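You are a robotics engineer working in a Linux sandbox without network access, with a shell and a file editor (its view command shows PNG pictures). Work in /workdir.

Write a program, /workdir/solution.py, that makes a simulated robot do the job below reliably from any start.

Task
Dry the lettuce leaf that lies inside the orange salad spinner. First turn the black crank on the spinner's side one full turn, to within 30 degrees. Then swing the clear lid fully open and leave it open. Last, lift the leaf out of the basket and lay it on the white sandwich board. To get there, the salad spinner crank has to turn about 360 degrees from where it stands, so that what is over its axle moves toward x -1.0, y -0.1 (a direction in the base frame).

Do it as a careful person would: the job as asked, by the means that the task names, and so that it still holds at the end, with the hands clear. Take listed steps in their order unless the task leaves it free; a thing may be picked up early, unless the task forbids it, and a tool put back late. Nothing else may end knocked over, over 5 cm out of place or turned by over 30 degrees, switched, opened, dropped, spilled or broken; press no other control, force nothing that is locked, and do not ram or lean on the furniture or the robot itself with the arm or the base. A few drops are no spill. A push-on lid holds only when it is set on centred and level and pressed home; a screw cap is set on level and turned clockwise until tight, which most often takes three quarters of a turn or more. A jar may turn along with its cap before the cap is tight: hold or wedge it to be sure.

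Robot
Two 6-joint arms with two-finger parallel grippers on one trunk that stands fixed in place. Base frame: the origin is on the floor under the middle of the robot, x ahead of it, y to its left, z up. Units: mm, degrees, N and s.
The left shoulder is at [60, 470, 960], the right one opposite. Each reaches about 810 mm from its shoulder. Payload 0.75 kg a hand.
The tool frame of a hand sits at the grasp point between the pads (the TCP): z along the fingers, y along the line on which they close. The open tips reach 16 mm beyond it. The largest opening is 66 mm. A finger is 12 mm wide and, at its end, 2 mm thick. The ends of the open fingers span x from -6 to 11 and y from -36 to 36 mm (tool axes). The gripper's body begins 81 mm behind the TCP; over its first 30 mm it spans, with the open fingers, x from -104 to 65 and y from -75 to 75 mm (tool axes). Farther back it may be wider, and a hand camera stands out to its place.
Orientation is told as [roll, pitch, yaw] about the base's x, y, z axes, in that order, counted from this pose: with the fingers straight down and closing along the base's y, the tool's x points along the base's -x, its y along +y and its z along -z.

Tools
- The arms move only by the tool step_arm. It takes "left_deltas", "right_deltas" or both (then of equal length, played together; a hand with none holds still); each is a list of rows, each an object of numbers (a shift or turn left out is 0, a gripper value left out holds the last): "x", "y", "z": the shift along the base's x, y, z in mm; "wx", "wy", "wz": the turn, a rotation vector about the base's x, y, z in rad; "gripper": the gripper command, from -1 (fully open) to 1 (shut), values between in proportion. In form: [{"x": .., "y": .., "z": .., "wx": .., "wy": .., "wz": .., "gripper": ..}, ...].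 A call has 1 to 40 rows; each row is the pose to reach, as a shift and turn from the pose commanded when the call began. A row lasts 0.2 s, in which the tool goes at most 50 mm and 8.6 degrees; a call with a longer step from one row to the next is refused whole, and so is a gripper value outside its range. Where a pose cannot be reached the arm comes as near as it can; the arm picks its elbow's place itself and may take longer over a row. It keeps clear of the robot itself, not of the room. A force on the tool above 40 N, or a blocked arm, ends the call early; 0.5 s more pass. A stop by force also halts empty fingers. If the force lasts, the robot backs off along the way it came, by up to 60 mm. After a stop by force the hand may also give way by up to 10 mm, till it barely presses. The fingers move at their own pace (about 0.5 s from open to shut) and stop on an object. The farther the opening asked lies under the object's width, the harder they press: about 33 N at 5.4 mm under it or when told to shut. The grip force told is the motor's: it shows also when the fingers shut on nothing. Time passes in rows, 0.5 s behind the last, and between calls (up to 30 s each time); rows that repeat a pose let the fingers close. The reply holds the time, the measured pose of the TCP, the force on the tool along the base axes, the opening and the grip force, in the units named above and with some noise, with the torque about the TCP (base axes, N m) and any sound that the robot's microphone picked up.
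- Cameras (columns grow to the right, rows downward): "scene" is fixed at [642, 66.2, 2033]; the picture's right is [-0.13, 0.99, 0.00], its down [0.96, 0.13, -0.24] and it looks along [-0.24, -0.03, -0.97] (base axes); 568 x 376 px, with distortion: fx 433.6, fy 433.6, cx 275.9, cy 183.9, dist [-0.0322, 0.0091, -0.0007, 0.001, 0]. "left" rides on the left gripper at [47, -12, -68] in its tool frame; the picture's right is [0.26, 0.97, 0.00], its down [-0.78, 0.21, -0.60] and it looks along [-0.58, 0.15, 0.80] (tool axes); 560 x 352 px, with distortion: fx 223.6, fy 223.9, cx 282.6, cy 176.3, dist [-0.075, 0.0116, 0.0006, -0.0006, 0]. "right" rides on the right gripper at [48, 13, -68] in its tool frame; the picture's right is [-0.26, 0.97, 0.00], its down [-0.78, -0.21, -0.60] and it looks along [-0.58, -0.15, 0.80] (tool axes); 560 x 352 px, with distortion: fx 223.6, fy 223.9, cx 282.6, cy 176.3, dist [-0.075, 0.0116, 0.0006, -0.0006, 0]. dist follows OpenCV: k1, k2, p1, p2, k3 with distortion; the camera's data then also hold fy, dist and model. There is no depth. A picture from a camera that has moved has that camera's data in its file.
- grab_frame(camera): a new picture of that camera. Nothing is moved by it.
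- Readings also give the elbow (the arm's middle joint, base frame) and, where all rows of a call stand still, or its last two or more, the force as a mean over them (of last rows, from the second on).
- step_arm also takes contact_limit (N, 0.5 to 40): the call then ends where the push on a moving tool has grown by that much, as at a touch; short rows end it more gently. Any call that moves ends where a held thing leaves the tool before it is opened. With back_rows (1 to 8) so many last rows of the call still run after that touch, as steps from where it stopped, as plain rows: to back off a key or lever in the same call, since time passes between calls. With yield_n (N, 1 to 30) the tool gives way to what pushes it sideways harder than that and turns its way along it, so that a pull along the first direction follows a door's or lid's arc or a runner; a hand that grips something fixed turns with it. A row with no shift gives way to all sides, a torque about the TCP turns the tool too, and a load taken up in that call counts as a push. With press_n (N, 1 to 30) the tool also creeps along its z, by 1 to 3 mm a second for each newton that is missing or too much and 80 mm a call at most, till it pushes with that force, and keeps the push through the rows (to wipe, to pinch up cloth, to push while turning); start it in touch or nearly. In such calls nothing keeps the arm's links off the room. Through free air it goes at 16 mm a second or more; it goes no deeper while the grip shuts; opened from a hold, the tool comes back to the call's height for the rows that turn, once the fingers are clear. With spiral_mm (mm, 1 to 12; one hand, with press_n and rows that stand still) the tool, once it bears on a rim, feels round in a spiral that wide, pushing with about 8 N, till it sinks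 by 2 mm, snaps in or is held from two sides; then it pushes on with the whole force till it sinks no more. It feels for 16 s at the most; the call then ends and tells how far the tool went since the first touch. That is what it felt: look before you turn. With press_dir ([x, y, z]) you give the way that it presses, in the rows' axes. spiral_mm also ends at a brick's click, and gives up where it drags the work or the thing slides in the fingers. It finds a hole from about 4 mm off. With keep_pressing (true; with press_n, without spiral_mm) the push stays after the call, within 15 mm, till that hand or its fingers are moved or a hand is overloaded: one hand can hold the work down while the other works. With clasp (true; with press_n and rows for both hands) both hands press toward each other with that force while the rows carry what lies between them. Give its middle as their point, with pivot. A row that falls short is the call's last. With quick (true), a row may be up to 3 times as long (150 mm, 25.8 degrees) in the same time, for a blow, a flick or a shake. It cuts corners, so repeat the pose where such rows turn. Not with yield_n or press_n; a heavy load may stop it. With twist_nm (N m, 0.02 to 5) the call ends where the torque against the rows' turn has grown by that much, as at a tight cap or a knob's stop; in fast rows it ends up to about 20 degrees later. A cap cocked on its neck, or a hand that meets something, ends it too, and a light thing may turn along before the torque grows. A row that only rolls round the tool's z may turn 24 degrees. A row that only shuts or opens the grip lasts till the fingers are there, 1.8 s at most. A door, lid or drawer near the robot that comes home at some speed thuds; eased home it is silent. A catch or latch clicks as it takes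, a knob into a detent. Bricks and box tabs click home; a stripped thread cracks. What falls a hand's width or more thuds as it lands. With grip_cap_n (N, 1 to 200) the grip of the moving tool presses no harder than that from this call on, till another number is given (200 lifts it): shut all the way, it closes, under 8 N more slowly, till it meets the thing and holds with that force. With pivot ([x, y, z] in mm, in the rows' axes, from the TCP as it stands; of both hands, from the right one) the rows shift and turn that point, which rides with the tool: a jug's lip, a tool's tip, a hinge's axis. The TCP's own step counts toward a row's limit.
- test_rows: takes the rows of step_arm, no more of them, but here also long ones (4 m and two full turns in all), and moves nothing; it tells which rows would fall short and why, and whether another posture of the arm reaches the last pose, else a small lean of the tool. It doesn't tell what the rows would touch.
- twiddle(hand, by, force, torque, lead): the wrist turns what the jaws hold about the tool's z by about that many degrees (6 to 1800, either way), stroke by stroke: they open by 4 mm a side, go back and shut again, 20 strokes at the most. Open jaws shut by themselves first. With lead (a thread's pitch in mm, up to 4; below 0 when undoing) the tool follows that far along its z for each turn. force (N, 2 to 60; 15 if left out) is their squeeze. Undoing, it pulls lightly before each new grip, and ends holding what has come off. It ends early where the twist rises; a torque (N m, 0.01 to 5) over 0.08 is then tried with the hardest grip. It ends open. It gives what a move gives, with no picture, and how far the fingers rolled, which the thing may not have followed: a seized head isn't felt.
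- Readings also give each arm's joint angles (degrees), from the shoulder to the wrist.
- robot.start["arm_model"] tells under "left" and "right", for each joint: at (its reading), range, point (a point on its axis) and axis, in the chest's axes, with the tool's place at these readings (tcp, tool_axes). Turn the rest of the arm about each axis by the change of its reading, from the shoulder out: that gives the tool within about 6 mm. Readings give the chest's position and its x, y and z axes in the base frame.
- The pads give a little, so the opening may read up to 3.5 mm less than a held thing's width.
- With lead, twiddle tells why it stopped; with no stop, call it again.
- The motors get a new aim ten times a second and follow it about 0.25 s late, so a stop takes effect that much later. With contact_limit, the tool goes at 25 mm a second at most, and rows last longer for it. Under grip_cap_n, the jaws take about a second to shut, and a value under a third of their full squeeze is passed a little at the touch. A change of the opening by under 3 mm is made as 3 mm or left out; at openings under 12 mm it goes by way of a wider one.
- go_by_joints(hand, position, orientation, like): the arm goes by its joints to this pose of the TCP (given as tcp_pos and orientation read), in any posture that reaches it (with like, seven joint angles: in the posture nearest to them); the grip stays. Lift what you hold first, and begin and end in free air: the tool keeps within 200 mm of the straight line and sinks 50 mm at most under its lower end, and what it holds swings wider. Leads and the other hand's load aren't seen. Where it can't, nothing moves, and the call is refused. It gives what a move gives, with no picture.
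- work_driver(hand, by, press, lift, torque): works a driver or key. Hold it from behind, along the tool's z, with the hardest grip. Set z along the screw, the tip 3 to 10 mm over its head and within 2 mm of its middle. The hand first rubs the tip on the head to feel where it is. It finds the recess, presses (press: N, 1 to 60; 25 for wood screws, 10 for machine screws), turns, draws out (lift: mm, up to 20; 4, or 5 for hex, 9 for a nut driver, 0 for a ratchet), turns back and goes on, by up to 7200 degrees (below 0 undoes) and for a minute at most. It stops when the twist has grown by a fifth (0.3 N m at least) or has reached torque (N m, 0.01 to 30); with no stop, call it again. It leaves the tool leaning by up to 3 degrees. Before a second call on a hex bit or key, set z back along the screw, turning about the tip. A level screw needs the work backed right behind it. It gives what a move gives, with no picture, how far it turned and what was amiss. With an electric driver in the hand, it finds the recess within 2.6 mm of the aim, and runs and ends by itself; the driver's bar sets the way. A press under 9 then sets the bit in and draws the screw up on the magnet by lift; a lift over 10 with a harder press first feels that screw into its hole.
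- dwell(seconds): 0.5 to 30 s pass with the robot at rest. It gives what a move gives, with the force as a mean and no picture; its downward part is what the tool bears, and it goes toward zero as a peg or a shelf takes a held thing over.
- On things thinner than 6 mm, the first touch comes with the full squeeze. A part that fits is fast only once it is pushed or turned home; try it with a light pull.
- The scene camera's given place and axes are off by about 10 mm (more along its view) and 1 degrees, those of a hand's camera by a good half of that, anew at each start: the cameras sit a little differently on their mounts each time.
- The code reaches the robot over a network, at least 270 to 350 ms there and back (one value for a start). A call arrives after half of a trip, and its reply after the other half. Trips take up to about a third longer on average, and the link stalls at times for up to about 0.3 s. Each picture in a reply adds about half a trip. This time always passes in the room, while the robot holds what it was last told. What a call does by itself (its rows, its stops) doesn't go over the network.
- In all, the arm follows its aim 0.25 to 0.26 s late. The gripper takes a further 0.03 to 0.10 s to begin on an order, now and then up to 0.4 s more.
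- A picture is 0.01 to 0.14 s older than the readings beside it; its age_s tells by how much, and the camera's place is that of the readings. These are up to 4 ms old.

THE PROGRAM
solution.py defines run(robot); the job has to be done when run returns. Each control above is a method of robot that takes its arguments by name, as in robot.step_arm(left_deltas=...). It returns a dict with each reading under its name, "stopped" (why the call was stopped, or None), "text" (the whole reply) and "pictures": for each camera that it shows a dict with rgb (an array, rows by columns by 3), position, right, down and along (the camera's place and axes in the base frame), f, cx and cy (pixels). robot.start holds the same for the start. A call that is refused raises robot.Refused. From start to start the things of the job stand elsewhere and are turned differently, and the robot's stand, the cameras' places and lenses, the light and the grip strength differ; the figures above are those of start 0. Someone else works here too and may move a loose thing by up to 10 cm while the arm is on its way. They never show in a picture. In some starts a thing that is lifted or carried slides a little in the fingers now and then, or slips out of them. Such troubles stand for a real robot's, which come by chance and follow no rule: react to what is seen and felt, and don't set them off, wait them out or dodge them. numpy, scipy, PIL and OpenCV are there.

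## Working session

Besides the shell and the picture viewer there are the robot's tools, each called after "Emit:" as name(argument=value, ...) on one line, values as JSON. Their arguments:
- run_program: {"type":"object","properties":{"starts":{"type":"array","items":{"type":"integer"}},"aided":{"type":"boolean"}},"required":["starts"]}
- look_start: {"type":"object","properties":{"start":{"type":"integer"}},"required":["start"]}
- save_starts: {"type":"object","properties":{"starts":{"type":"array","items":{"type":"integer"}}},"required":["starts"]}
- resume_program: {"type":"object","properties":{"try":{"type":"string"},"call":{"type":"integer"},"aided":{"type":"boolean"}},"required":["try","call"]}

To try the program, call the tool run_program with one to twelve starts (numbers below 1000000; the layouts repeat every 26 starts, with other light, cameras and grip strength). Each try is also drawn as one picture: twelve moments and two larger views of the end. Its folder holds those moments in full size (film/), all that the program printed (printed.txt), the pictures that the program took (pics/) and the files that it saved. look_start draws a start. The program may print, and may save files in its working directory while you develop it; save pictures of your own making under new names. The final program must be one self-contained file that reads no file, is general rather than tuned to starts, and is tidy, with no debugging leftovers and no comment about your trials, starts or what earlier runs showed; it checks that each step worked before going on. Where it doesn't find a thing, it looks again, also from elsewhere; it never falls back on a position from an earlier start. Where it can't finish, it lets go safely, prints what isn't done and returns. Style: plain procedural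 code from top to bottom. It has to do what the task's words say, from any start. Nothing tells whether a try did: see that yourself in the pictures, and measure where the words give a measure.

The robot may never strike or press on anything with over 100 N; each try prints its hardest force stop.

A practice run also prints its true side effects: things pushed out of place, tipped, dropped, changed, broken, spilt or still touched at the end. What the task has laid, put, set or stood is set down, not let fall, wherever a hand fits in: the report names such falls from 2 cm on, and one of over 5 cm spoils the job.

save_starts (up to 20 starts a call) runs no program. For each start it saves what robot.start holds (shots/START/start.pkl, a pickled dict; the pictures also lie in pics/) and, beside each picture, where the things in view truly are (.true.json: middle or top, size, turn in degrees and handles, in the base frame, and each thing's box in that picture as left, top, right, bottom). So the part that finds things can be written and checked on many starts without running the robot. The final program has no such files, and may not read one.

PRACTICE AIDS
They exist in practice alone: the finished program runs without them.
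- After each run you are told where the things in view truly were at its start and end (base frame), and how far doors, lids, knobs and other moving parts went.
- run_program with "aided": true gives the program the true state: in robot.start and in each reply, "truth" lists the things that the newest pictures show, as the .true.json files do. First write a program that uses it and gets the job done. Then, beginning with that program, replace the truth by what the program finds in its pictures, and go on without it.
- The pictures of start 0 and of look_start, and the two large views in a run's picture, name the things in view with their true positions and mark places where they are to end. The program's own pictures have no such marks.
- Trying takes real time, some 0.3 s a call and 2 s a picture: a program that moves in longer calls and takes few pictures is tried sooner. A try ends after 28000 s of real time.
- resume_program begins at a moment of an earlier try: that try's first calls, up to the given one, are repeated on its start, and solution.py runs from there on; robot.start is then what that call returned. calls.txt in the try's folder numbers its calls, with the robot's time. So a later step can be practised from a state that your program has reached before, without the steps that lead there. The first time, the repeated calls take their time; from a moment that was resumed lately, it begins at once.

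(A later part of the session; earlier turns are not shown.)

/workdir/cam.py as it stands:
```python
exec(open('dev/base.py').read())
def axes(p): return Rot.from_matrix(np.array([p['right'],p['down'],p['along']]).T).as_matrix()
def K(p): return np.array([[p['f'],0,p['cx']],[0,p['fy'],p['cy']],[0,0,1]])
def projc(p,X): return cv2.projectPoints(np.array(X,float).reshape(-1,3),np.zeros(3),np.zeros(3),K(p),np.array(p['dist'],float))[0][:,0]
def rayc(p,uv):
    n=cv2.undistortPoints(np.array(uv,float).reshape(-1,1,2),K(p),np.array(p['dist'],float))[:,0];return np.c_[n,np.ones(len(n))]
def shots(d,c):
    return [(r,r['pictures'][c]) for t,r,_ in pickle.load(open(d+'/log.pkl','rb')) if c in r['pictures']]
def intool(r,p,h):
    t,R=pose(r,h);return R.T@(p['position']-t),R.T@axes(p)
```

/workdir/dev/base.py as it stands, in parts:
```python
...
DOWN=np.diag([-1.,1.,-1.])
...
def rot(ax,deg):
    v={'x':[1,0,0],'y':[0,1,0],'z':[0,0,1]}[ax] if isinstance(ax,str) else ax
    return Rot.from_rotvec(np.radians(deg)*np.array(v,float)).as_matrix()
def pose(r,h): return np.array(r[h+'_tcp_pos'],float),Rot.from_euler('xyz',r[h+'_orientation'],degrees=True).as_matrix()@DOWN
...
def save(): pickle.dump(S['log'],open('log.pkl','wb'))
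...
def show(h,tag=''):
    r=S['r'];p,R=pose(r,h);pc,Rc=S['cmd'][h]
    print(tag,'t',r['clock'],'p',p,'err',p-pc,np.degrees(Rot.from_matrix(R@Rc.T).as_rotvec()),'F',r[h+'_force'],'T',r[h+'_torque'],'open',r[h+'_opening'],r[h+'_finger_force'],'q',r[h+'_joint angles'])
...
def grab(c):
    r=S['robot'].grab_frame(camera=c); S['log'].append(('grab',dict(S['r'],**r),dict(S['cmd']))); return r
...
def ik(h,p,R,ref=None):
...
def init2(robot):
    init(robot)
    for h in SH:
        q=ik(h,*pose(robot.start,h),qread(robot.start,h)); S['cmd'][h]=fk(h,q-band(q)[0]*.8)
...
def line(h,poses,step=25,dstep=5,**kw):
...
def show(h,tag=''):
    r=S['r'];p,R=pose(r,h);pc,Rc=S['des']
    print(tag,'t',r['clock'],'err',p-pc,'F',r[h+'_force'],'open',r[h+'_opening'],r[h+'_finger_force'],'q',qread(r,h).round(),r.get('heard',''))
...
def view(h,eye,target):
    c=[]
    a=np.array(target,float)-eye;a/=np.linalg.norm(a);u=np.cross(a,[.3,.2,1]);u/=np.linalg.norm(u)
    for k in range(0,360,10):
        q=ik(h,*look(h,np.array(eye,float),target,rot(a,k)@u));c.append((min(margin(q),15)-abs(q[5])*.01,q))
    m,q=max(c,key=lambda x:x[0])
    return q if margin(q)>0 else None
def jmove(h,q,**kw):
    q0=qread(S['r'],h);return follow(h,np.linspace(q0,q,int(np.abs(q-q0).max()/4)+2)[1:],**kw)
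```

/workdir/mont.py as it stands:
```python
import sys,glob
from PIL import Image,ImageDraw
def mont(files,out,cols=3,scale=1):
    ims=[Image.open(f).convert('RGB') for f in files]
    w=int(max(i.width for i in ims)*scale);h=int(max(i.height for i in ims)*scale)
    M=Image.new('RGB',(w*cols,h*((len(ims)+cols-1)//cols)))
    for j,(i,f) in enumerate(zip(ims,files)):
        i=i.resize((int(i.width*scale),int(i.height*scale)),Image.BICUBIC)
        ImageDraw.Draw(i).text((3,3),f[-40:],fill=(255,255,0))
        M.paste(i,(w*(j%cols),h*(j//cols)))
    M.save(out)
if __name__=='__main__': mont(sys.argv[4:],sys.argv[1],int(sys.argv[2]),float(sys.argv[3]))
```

View /workdir/m.png

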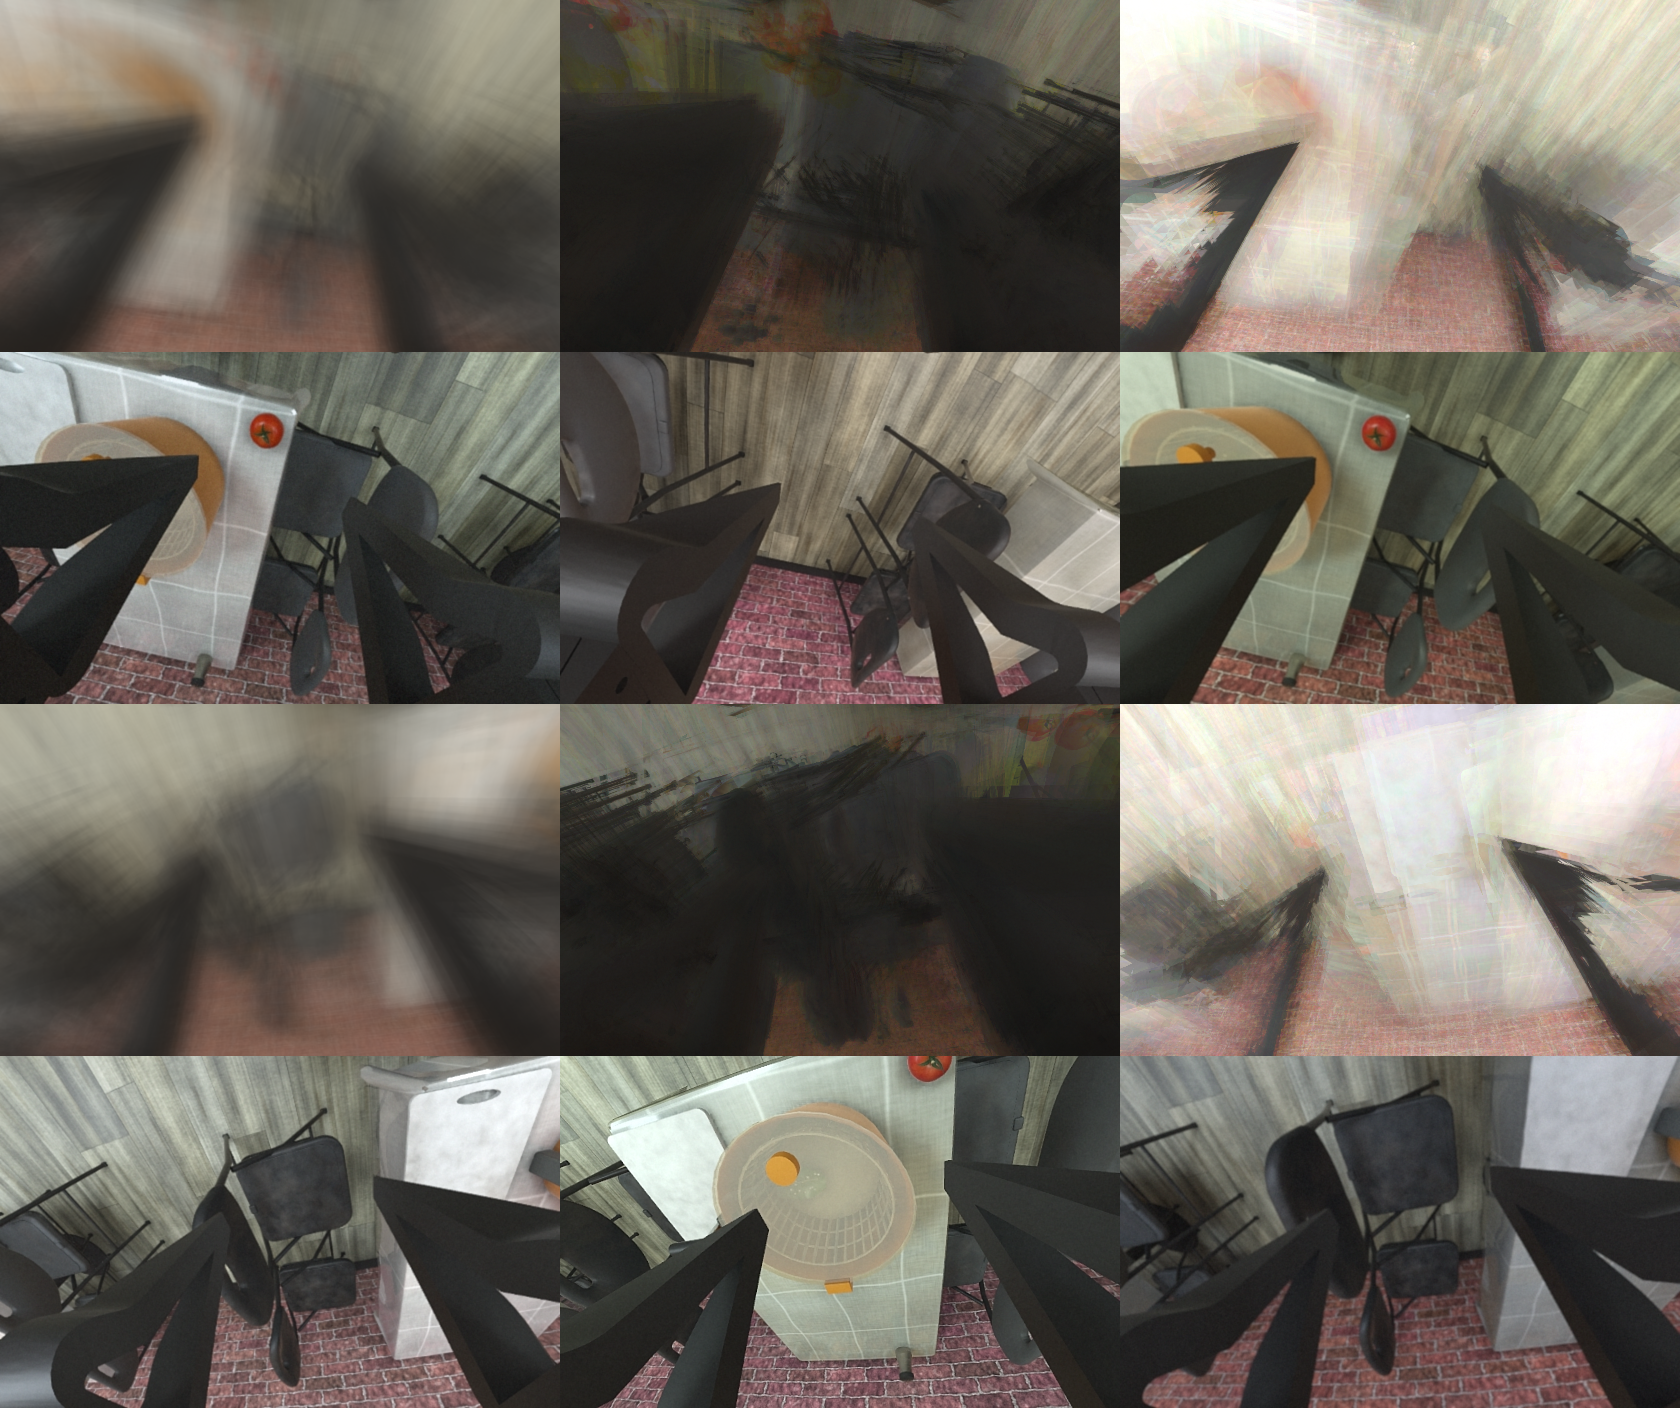

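```bash
cd /workdir; python3 - <<'E'
exec(open('dev/base.py').read())
R=rot('z',-35)@rot('x',75)@rot('z',90)@DOWN
P=np.array([470,60,865.]);print(ik('right',P,R),P-R[:,2]*80)
for e in [(420,20,1100),(400,40,1090),(380,20,1090)]: print(view('left',e,P-R[:,2]*80+[0,-90,0]),view('left',e,P-R[:,2]*80+[60,-70,0]))
E
cat > dev/e6.py <<'E'
def run(robot):
    init2(robot)
    R=rot('z',-35)@rot('x',75)@rot('z',90)@DOWN
    P=np.array([470,60,875.])
    e=np.array([400,30,1110.])
    Rl=rot('z',-50)@rot('y',-2)@DOWN
    jmove('left',ik('left',e-Rl@[47.5,-12.5,-68],Rl));show('left');grab('left')
    h='right'
    jmove(h,ik(h,P+[0,-120,30],R));line(h,[(P,R)]);q=ik(h,P,R)
    for k in range(17):
        q[5]=-168+k*21
        jmove(h,q);grab('left')
    save()
E
cat dev/base.py dev/e6.py > solution.py
```

```text
[  51.2   46.6   86.7  172.2   28.5 -174.2] [425.7  -3.3 885.7]
[-37.7  38.6  58.  -62.   71.3 -60.1] [-38.9  33.1  63.8 -52.5  59.3 -58.8]
[-37.1  35.6  65.  -63.9  71.7 -42.8] [-38.4  34.6  59.5 -48.   69.5 -39.1]
[-40.7  36.5  59.  -53.5  72.5 -44.1] [-42.5  33.2  59.  -39.   66.8 -44.2]
```

Emit:
run_program(starts=[16], aided=true)

```text
start 16: the program ran to its end; ended at 60 s after 39 calls; force stops 0; side effects: none; picture: runs/012_start16/film.png
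truly, at the start (base frame, mm): salad spinner crank middle [472.0, 152.0, 932.0], turned to -0.0 degrees (shut 0.0, open 360.0); salad spinner lid middle [453.0, 360.0, 924.0], turned to -0.0 degrees (shut 0.0, open 100.0); lettuce leaf middle [460.0, 306.0, 774.0], turned 4.0 degrees; board top [460.0, 35.0, 755.0], turned 4.0 degrees; tomato middle [281.0, 558.0, 769.0], turned 4.0 degrees; salad spinner basket middle [456.0, 361.0, 800.0], turned to -0.0 degrees (shut 0.0, open 360.0); salad spinner middle [469.0, 349.0, 838.0], turned -86.0 degrees
truly, at the end (base frame, mm): salad spinner crank middle [472.0, 152.0, 932.0], turned to -0.0 degrees (shut 0.0, open 360.0); salad spinner lid middle [453.0, 360.0, 924.0], turned to -0.0 degrees (shut 0.0, open 100.0); lettuce leaf middle [460.0, 306.0, 774.0], turned 4.0 degrees; board top [460.0, 35.0, 755.0], turned 4.0 degrees; sandwich board middle [460.0, 35.0, 749.0], turned 4.0 degrees; salad spinner middle [469.0, 349.0, 838.0], turned -86.0 degrees; salad spinner basket middle [456.0, 361.0, 800.0], turned to -0.0 degrees (shut 0.0, open 360.0)
truly, parts that move: salad spinner crank turns from 0 (shut) to 360 (open) degrees: -0 at the start, -0 to -0 on the way, -0 at the end; salad spinner lid turns from 0 (shut) to 100 (open) degrees: -0 at the start, -0 to -0 on the way, -0 at the end; salad spinner basket turns from 0 (shut) to 360 (open) degrees: -0 at the start, -0 to -0 on the way, -0 at the end
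 t 4.7 err [-0.6  1.  -1.7] F [-11.5, 14.4, -5.0] open 65.9 0.0 q [-51.  51.  17.   0. 110.  -1.]
```

```bash
cd /workdir; d=runs/012_start16; python3 mont.py m.png 3 1 $(ls $d/pics/*left.png | sed -n '2p;3p;5p;7p;9p;11p')
```

```text
(no output)
```

View /workdir/m.png

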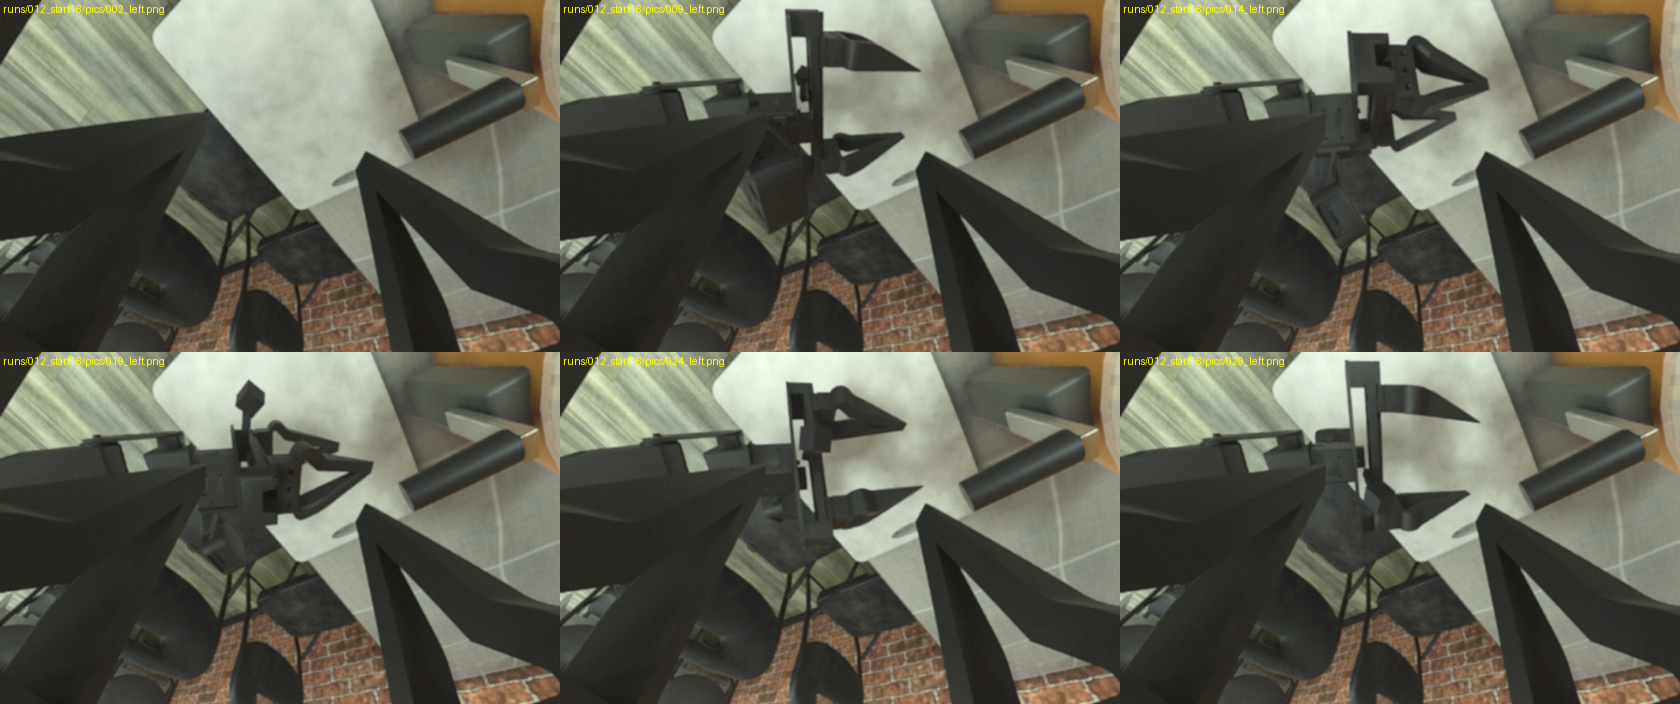

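```bash
cd /workdir; cat > carve.py <<'E'
exec(open('cam.py').read())
from scipy.optimize import least_squares,minimize
from scipy import ndimage as ni
Sh=shots('runs/012_start16','left');bg=Sh[1][1]['rgb'].astype(float);V=Sh[2:]
obs=[]
for r,p in V:
    g=p['rgb'].mean(2);m=(g<.62*bg.mean(2))&(bg.mean(2)>110)
    m[:,:318]=0;m[:,395:]=0;m[150:]=0
    l,n=ni.label(m);t=[]
    for k in range(1,n+1):
        v,u=np.nonzero(l==k)
        if len(u)>25: t.append((u.max()+.5,v[u>=u.max()-1].mean()))
    obs.append(t)
def cam(x,r,p):
    t,R=pose(r,'right');A=axes(p)
    R=Rot.from_rotvec(x[3:6]).as_matrix()@R
    return A.T@R,A.T@(t+x[:3]-p['position'])
def res(x):
    o=[]
    for (r,p),t in zip(V,obs):
        if len(t)!=2: continue
        M,c=cam(x,r,p);u=projc(p,np.array([[x[6],33.5,15.5],[x[6],-33.5,15.5]])@M.T+c);u=u[np.argsort(u[:,1])]
        o+=list((u-sorted(t,key=lambda a:a[1])).ravel())
    return np.r_[o,x[3:6]*10]
s=least_squares(res,np.zeros(7),loss='soft_l1');x=s.x;print(x[:3],np.degrees(x[3:6]),x[6],s.fun.std(),len(s.fun))
def hull(x,st):
    G=np.stack(np.meshgrid(np.arange(-120,81,st),np.arange(-90,91,st),np.arange(-200,25,st),indexing='ij'),-1).astype(np.float32);P=G.reshape(-1,3);out=np.zeros(len(P))
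    for r,p in V:
        M,c=cam(x,r,p);X=P@M.T+c;n=X[:,:2]/X[:,2:];r2=(n**2).sum(1,keepdims=True);u=n*(1-.075*r2+.0116*r2**2)*223.7+[282.6,176.3]
        im=p['rgb'].astype(float);free=((im.mean(2)>.66*bg.mean(2))&(bg.mean(2)>80)).astype(float)
        out+=ni.map_coordinates(free,u.T[::-1],order=1)
    return (out<1.2).reshape(G.shape[:3])
H=hull(x,1.0);np.save('hull.npy',H)
for z in list(range(16,-85,-8))+[-90,-100,-110,-120,-130,-150]:
    m=H[:,:,z+200];l,n=ni.label(m);o=[]
    for k in range(1,n+1):
        a,b=np.nonzero(l==k)
        if len(a)>3:o.append(tuple(map(int,(a.min()-120,a.max()-120,b.min()-90,b.max()-90))))
    print(z,o)
T=[]
for z in (0,-20,-40,-50,-60,-70,-85,-95,-105,-115,-130,-150):
    m=cv2.resize((H[:,:,z+200]*255).astype(np.uint8),None,fx=2,fy=2,interpolation=0);m=np.dstack([m]*3);m[::40,:,0]=200;m[:,20::40,0]=200;m[240,:,2]=255;m[:,180,2]=255;cv2.putText(m,str(z),(5,20),0,.7,(0,255,255),2);T.append(m)
cv2.imwrite('m.png',np.vstack([np.hstack(T[i:i+4]) for i in (0,4,8)]))
E
python3 carve.py
```

```text
[-10.6   6.    2.1] [-0.  -3.5 -1.7] 3.4662297673792732 1.2359978236855211 51
16 []
8 [(-4, 8, -37, -33), (-3, 9, 32, 36)]
0 [(-7, 10, -41, -34), (-6, 11, 32, 40)]
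-8 [(-10, 12, -45, -34), (-9, 13, 33, 44)]
-16 [(-14, -3, -48, -35), (-13, -1, 34, 47), (4, 14, -48, -36), (5, 15, 34, 47)]
-24 [(-17, -5, -51, -36), (-16, -3, 35, 50), (5, 17, -52, -36), (6, 17, 35, 51)]
-32 [(-20, -6, -54, -37), (-20, -5, 35, 54), (6, 20, -54, -37), (6, 21, 36, 54)]
-40 [(-24, -8, -57, -38), (-23, -7, 37, 57), (7, 22, -57, -38), (9, 23, 37, 57)]
-48 [(-120, -111, -90, -79), (-27, -11, -58, -38), (-25, -10, 37, 58), (11, 28, -58, -39), (13, 29, 37, 57)]
-56 [(-120, -119, -87, -82), (-120, -109, 85, 90), (-25, 27, -60, -40), (-24, 27, 39, 61)]
-64 [(-120, -117, -61, -59), (-120, -99, -34, -16), (-120, -112, 14, 22), (-119, -114, 38, 41), (-109, -106, 23, 27), (-104, -86, -83, -59), (-104, -100, -62, -62), (-103, -97, -56, -54), (-91, -85, -56, -51), (-89, -87, -90, -89), (-81, -79, -87, -85), (-22, 20, -60, -38), (-18, 21, 36, 61)]
-72 [(-120, -116, -64, -58), (-120, -108, -29, -20), (-120, -118, 15, 19), (-120, -118, 22, 25), (-115, -107, -64, -60), (-114, -112, -19, -17), (-114, -109, 26, 29), (-113, -100, -90, -80), (-103, -102, -64, -62), (-102, -102, -75, -68), (-100, -93, -64, -62), (-96, -93, 69, 71), (-95, -89, -58, -53), (-93, -89, 67, 69), (-84, -82, -88, -83), (-83, -82, -57, -56), (-78, -77, -87, -83), (-23, 20, -69, -37), (-18, 22, 35, 66), (-3, 2, 8, 11), (-3, 4, 17, 20), (-1, 4, -16, -7), (-1, 1, 0, 2), (0, 3, -21, -21), (23, 24, 14, 16), (42, 43, 87, 89), (75, 77, 77, 78), (76, 80, -85, -83), (77, 79, -82, -80)]
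-80 [(-23, 47, -77, 78), (-11, -2, 80, 82), (-8, 5, -83, -79), (0, 4, 85, 87), (3, 10, 79, 81), (5, 7, 83, 84), (10, 15, 79, 83), (36, 39, 49, 62), (39, 60, -25, 45), (57, 58, -17, -15), (63, 66, 88, 90)]
-90 [(-40, -23, -10, 11), (-20, 17, -77, -54), (-20, -16, -4, 5), (-19, -12, -87, -84), (-16, 22, 52, 83), (-11, 5, -85, -79), (-6, 10, 83, 88), (3, 10, 79, 81), (10, 16, 79, 83), (15, 30, -2, 10), (25, 41, 76, 88), (45, 55, 5, 20), (47, 57, 83, 90), (73, 74, -72, -70)]
-100 [(-119, -116, 41, 45), (-109, -80, -22, 26), (-39, 13, -23, 25), (-18, -13, 30, 34)]
-110 [(-120, -113, 35, 51), (-119, -63, -31, 46), (-118, -116, 36, 37), (-117, -108, 65, 75), (-110, -109, 67, 69), (-107, -103, 69, 75), (-106, -87, 41, 56), (-67, -57, -24, -14), (-48, -40, -25, -17), (-41, 14, -27, 37)]
-120 [(-120, -119, -16, -14), (-120, -117, -4, 8), (-120, -108, 28, 60), (-120, -117, 62, 74), (-120, -119, 83, 85), (-116, -93, 74, 90), (-108, 14, -30, 47), (-87, -75, 83, 90), (-81, -77, 51, 53), (-3, 2, 85, 87)]
-130 [(-120, -119, 28, 30), (-120, -107, 35, 44), (-120, -108, 56, 70), (-108, -107, 34, 36), (-99, -95, 45, 48), (-96, -94, 71, 72), (-90, 18, -22, 46)]
-150 [(-120, -119, 72, 76), (-120, -118, 78, 86), (-120, -119, 89, 90), (-28, 28, -28, 34)]
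```

View /workdir/m.png

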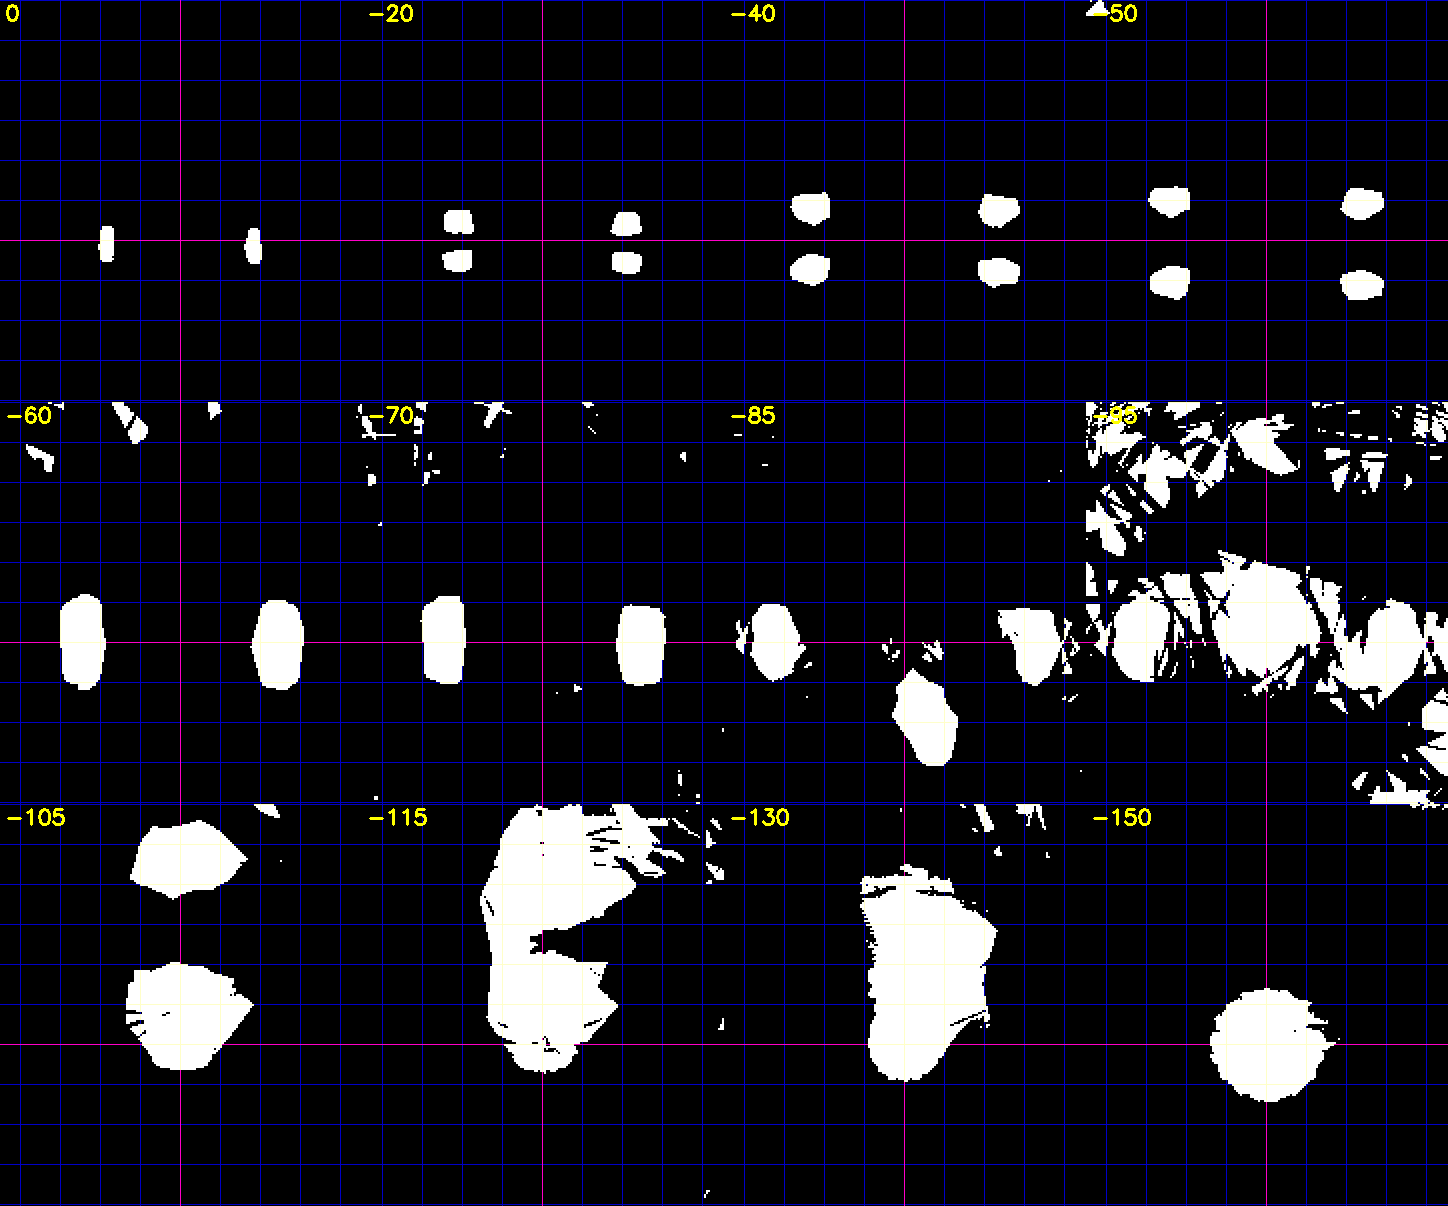

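```bash
cd /workdir; python3 - <<'E'
import cv2,numpy as np
def cr(f,x,y,w,h): return cv2.resize(cv2.imread(f)[y:y+h,x:x+w],(800,600),interpolation=cv2.INTER_CUBIC)
a=[cr('shots/6/pics/000_scene.png',140,165,172,129),cr('shots/5/pics/000_scene.png',210,160,140,105),cr('runs/006_start0/pics/007_right.png',200,40,280,210),cr('runs/006_start0/pics/012_right.png',170,70,280,210),cr('runs/006_start0/pics/002_right.png',190,20,220,165),cr('runs/011_start0/pics/047_right.png',320,0,240,180)]
cv2.imwrite('m.png',np.vstack([np.hstack(a[i:i+2]) for i in (0,2,4)]))
E
```

```text
(no output)
```

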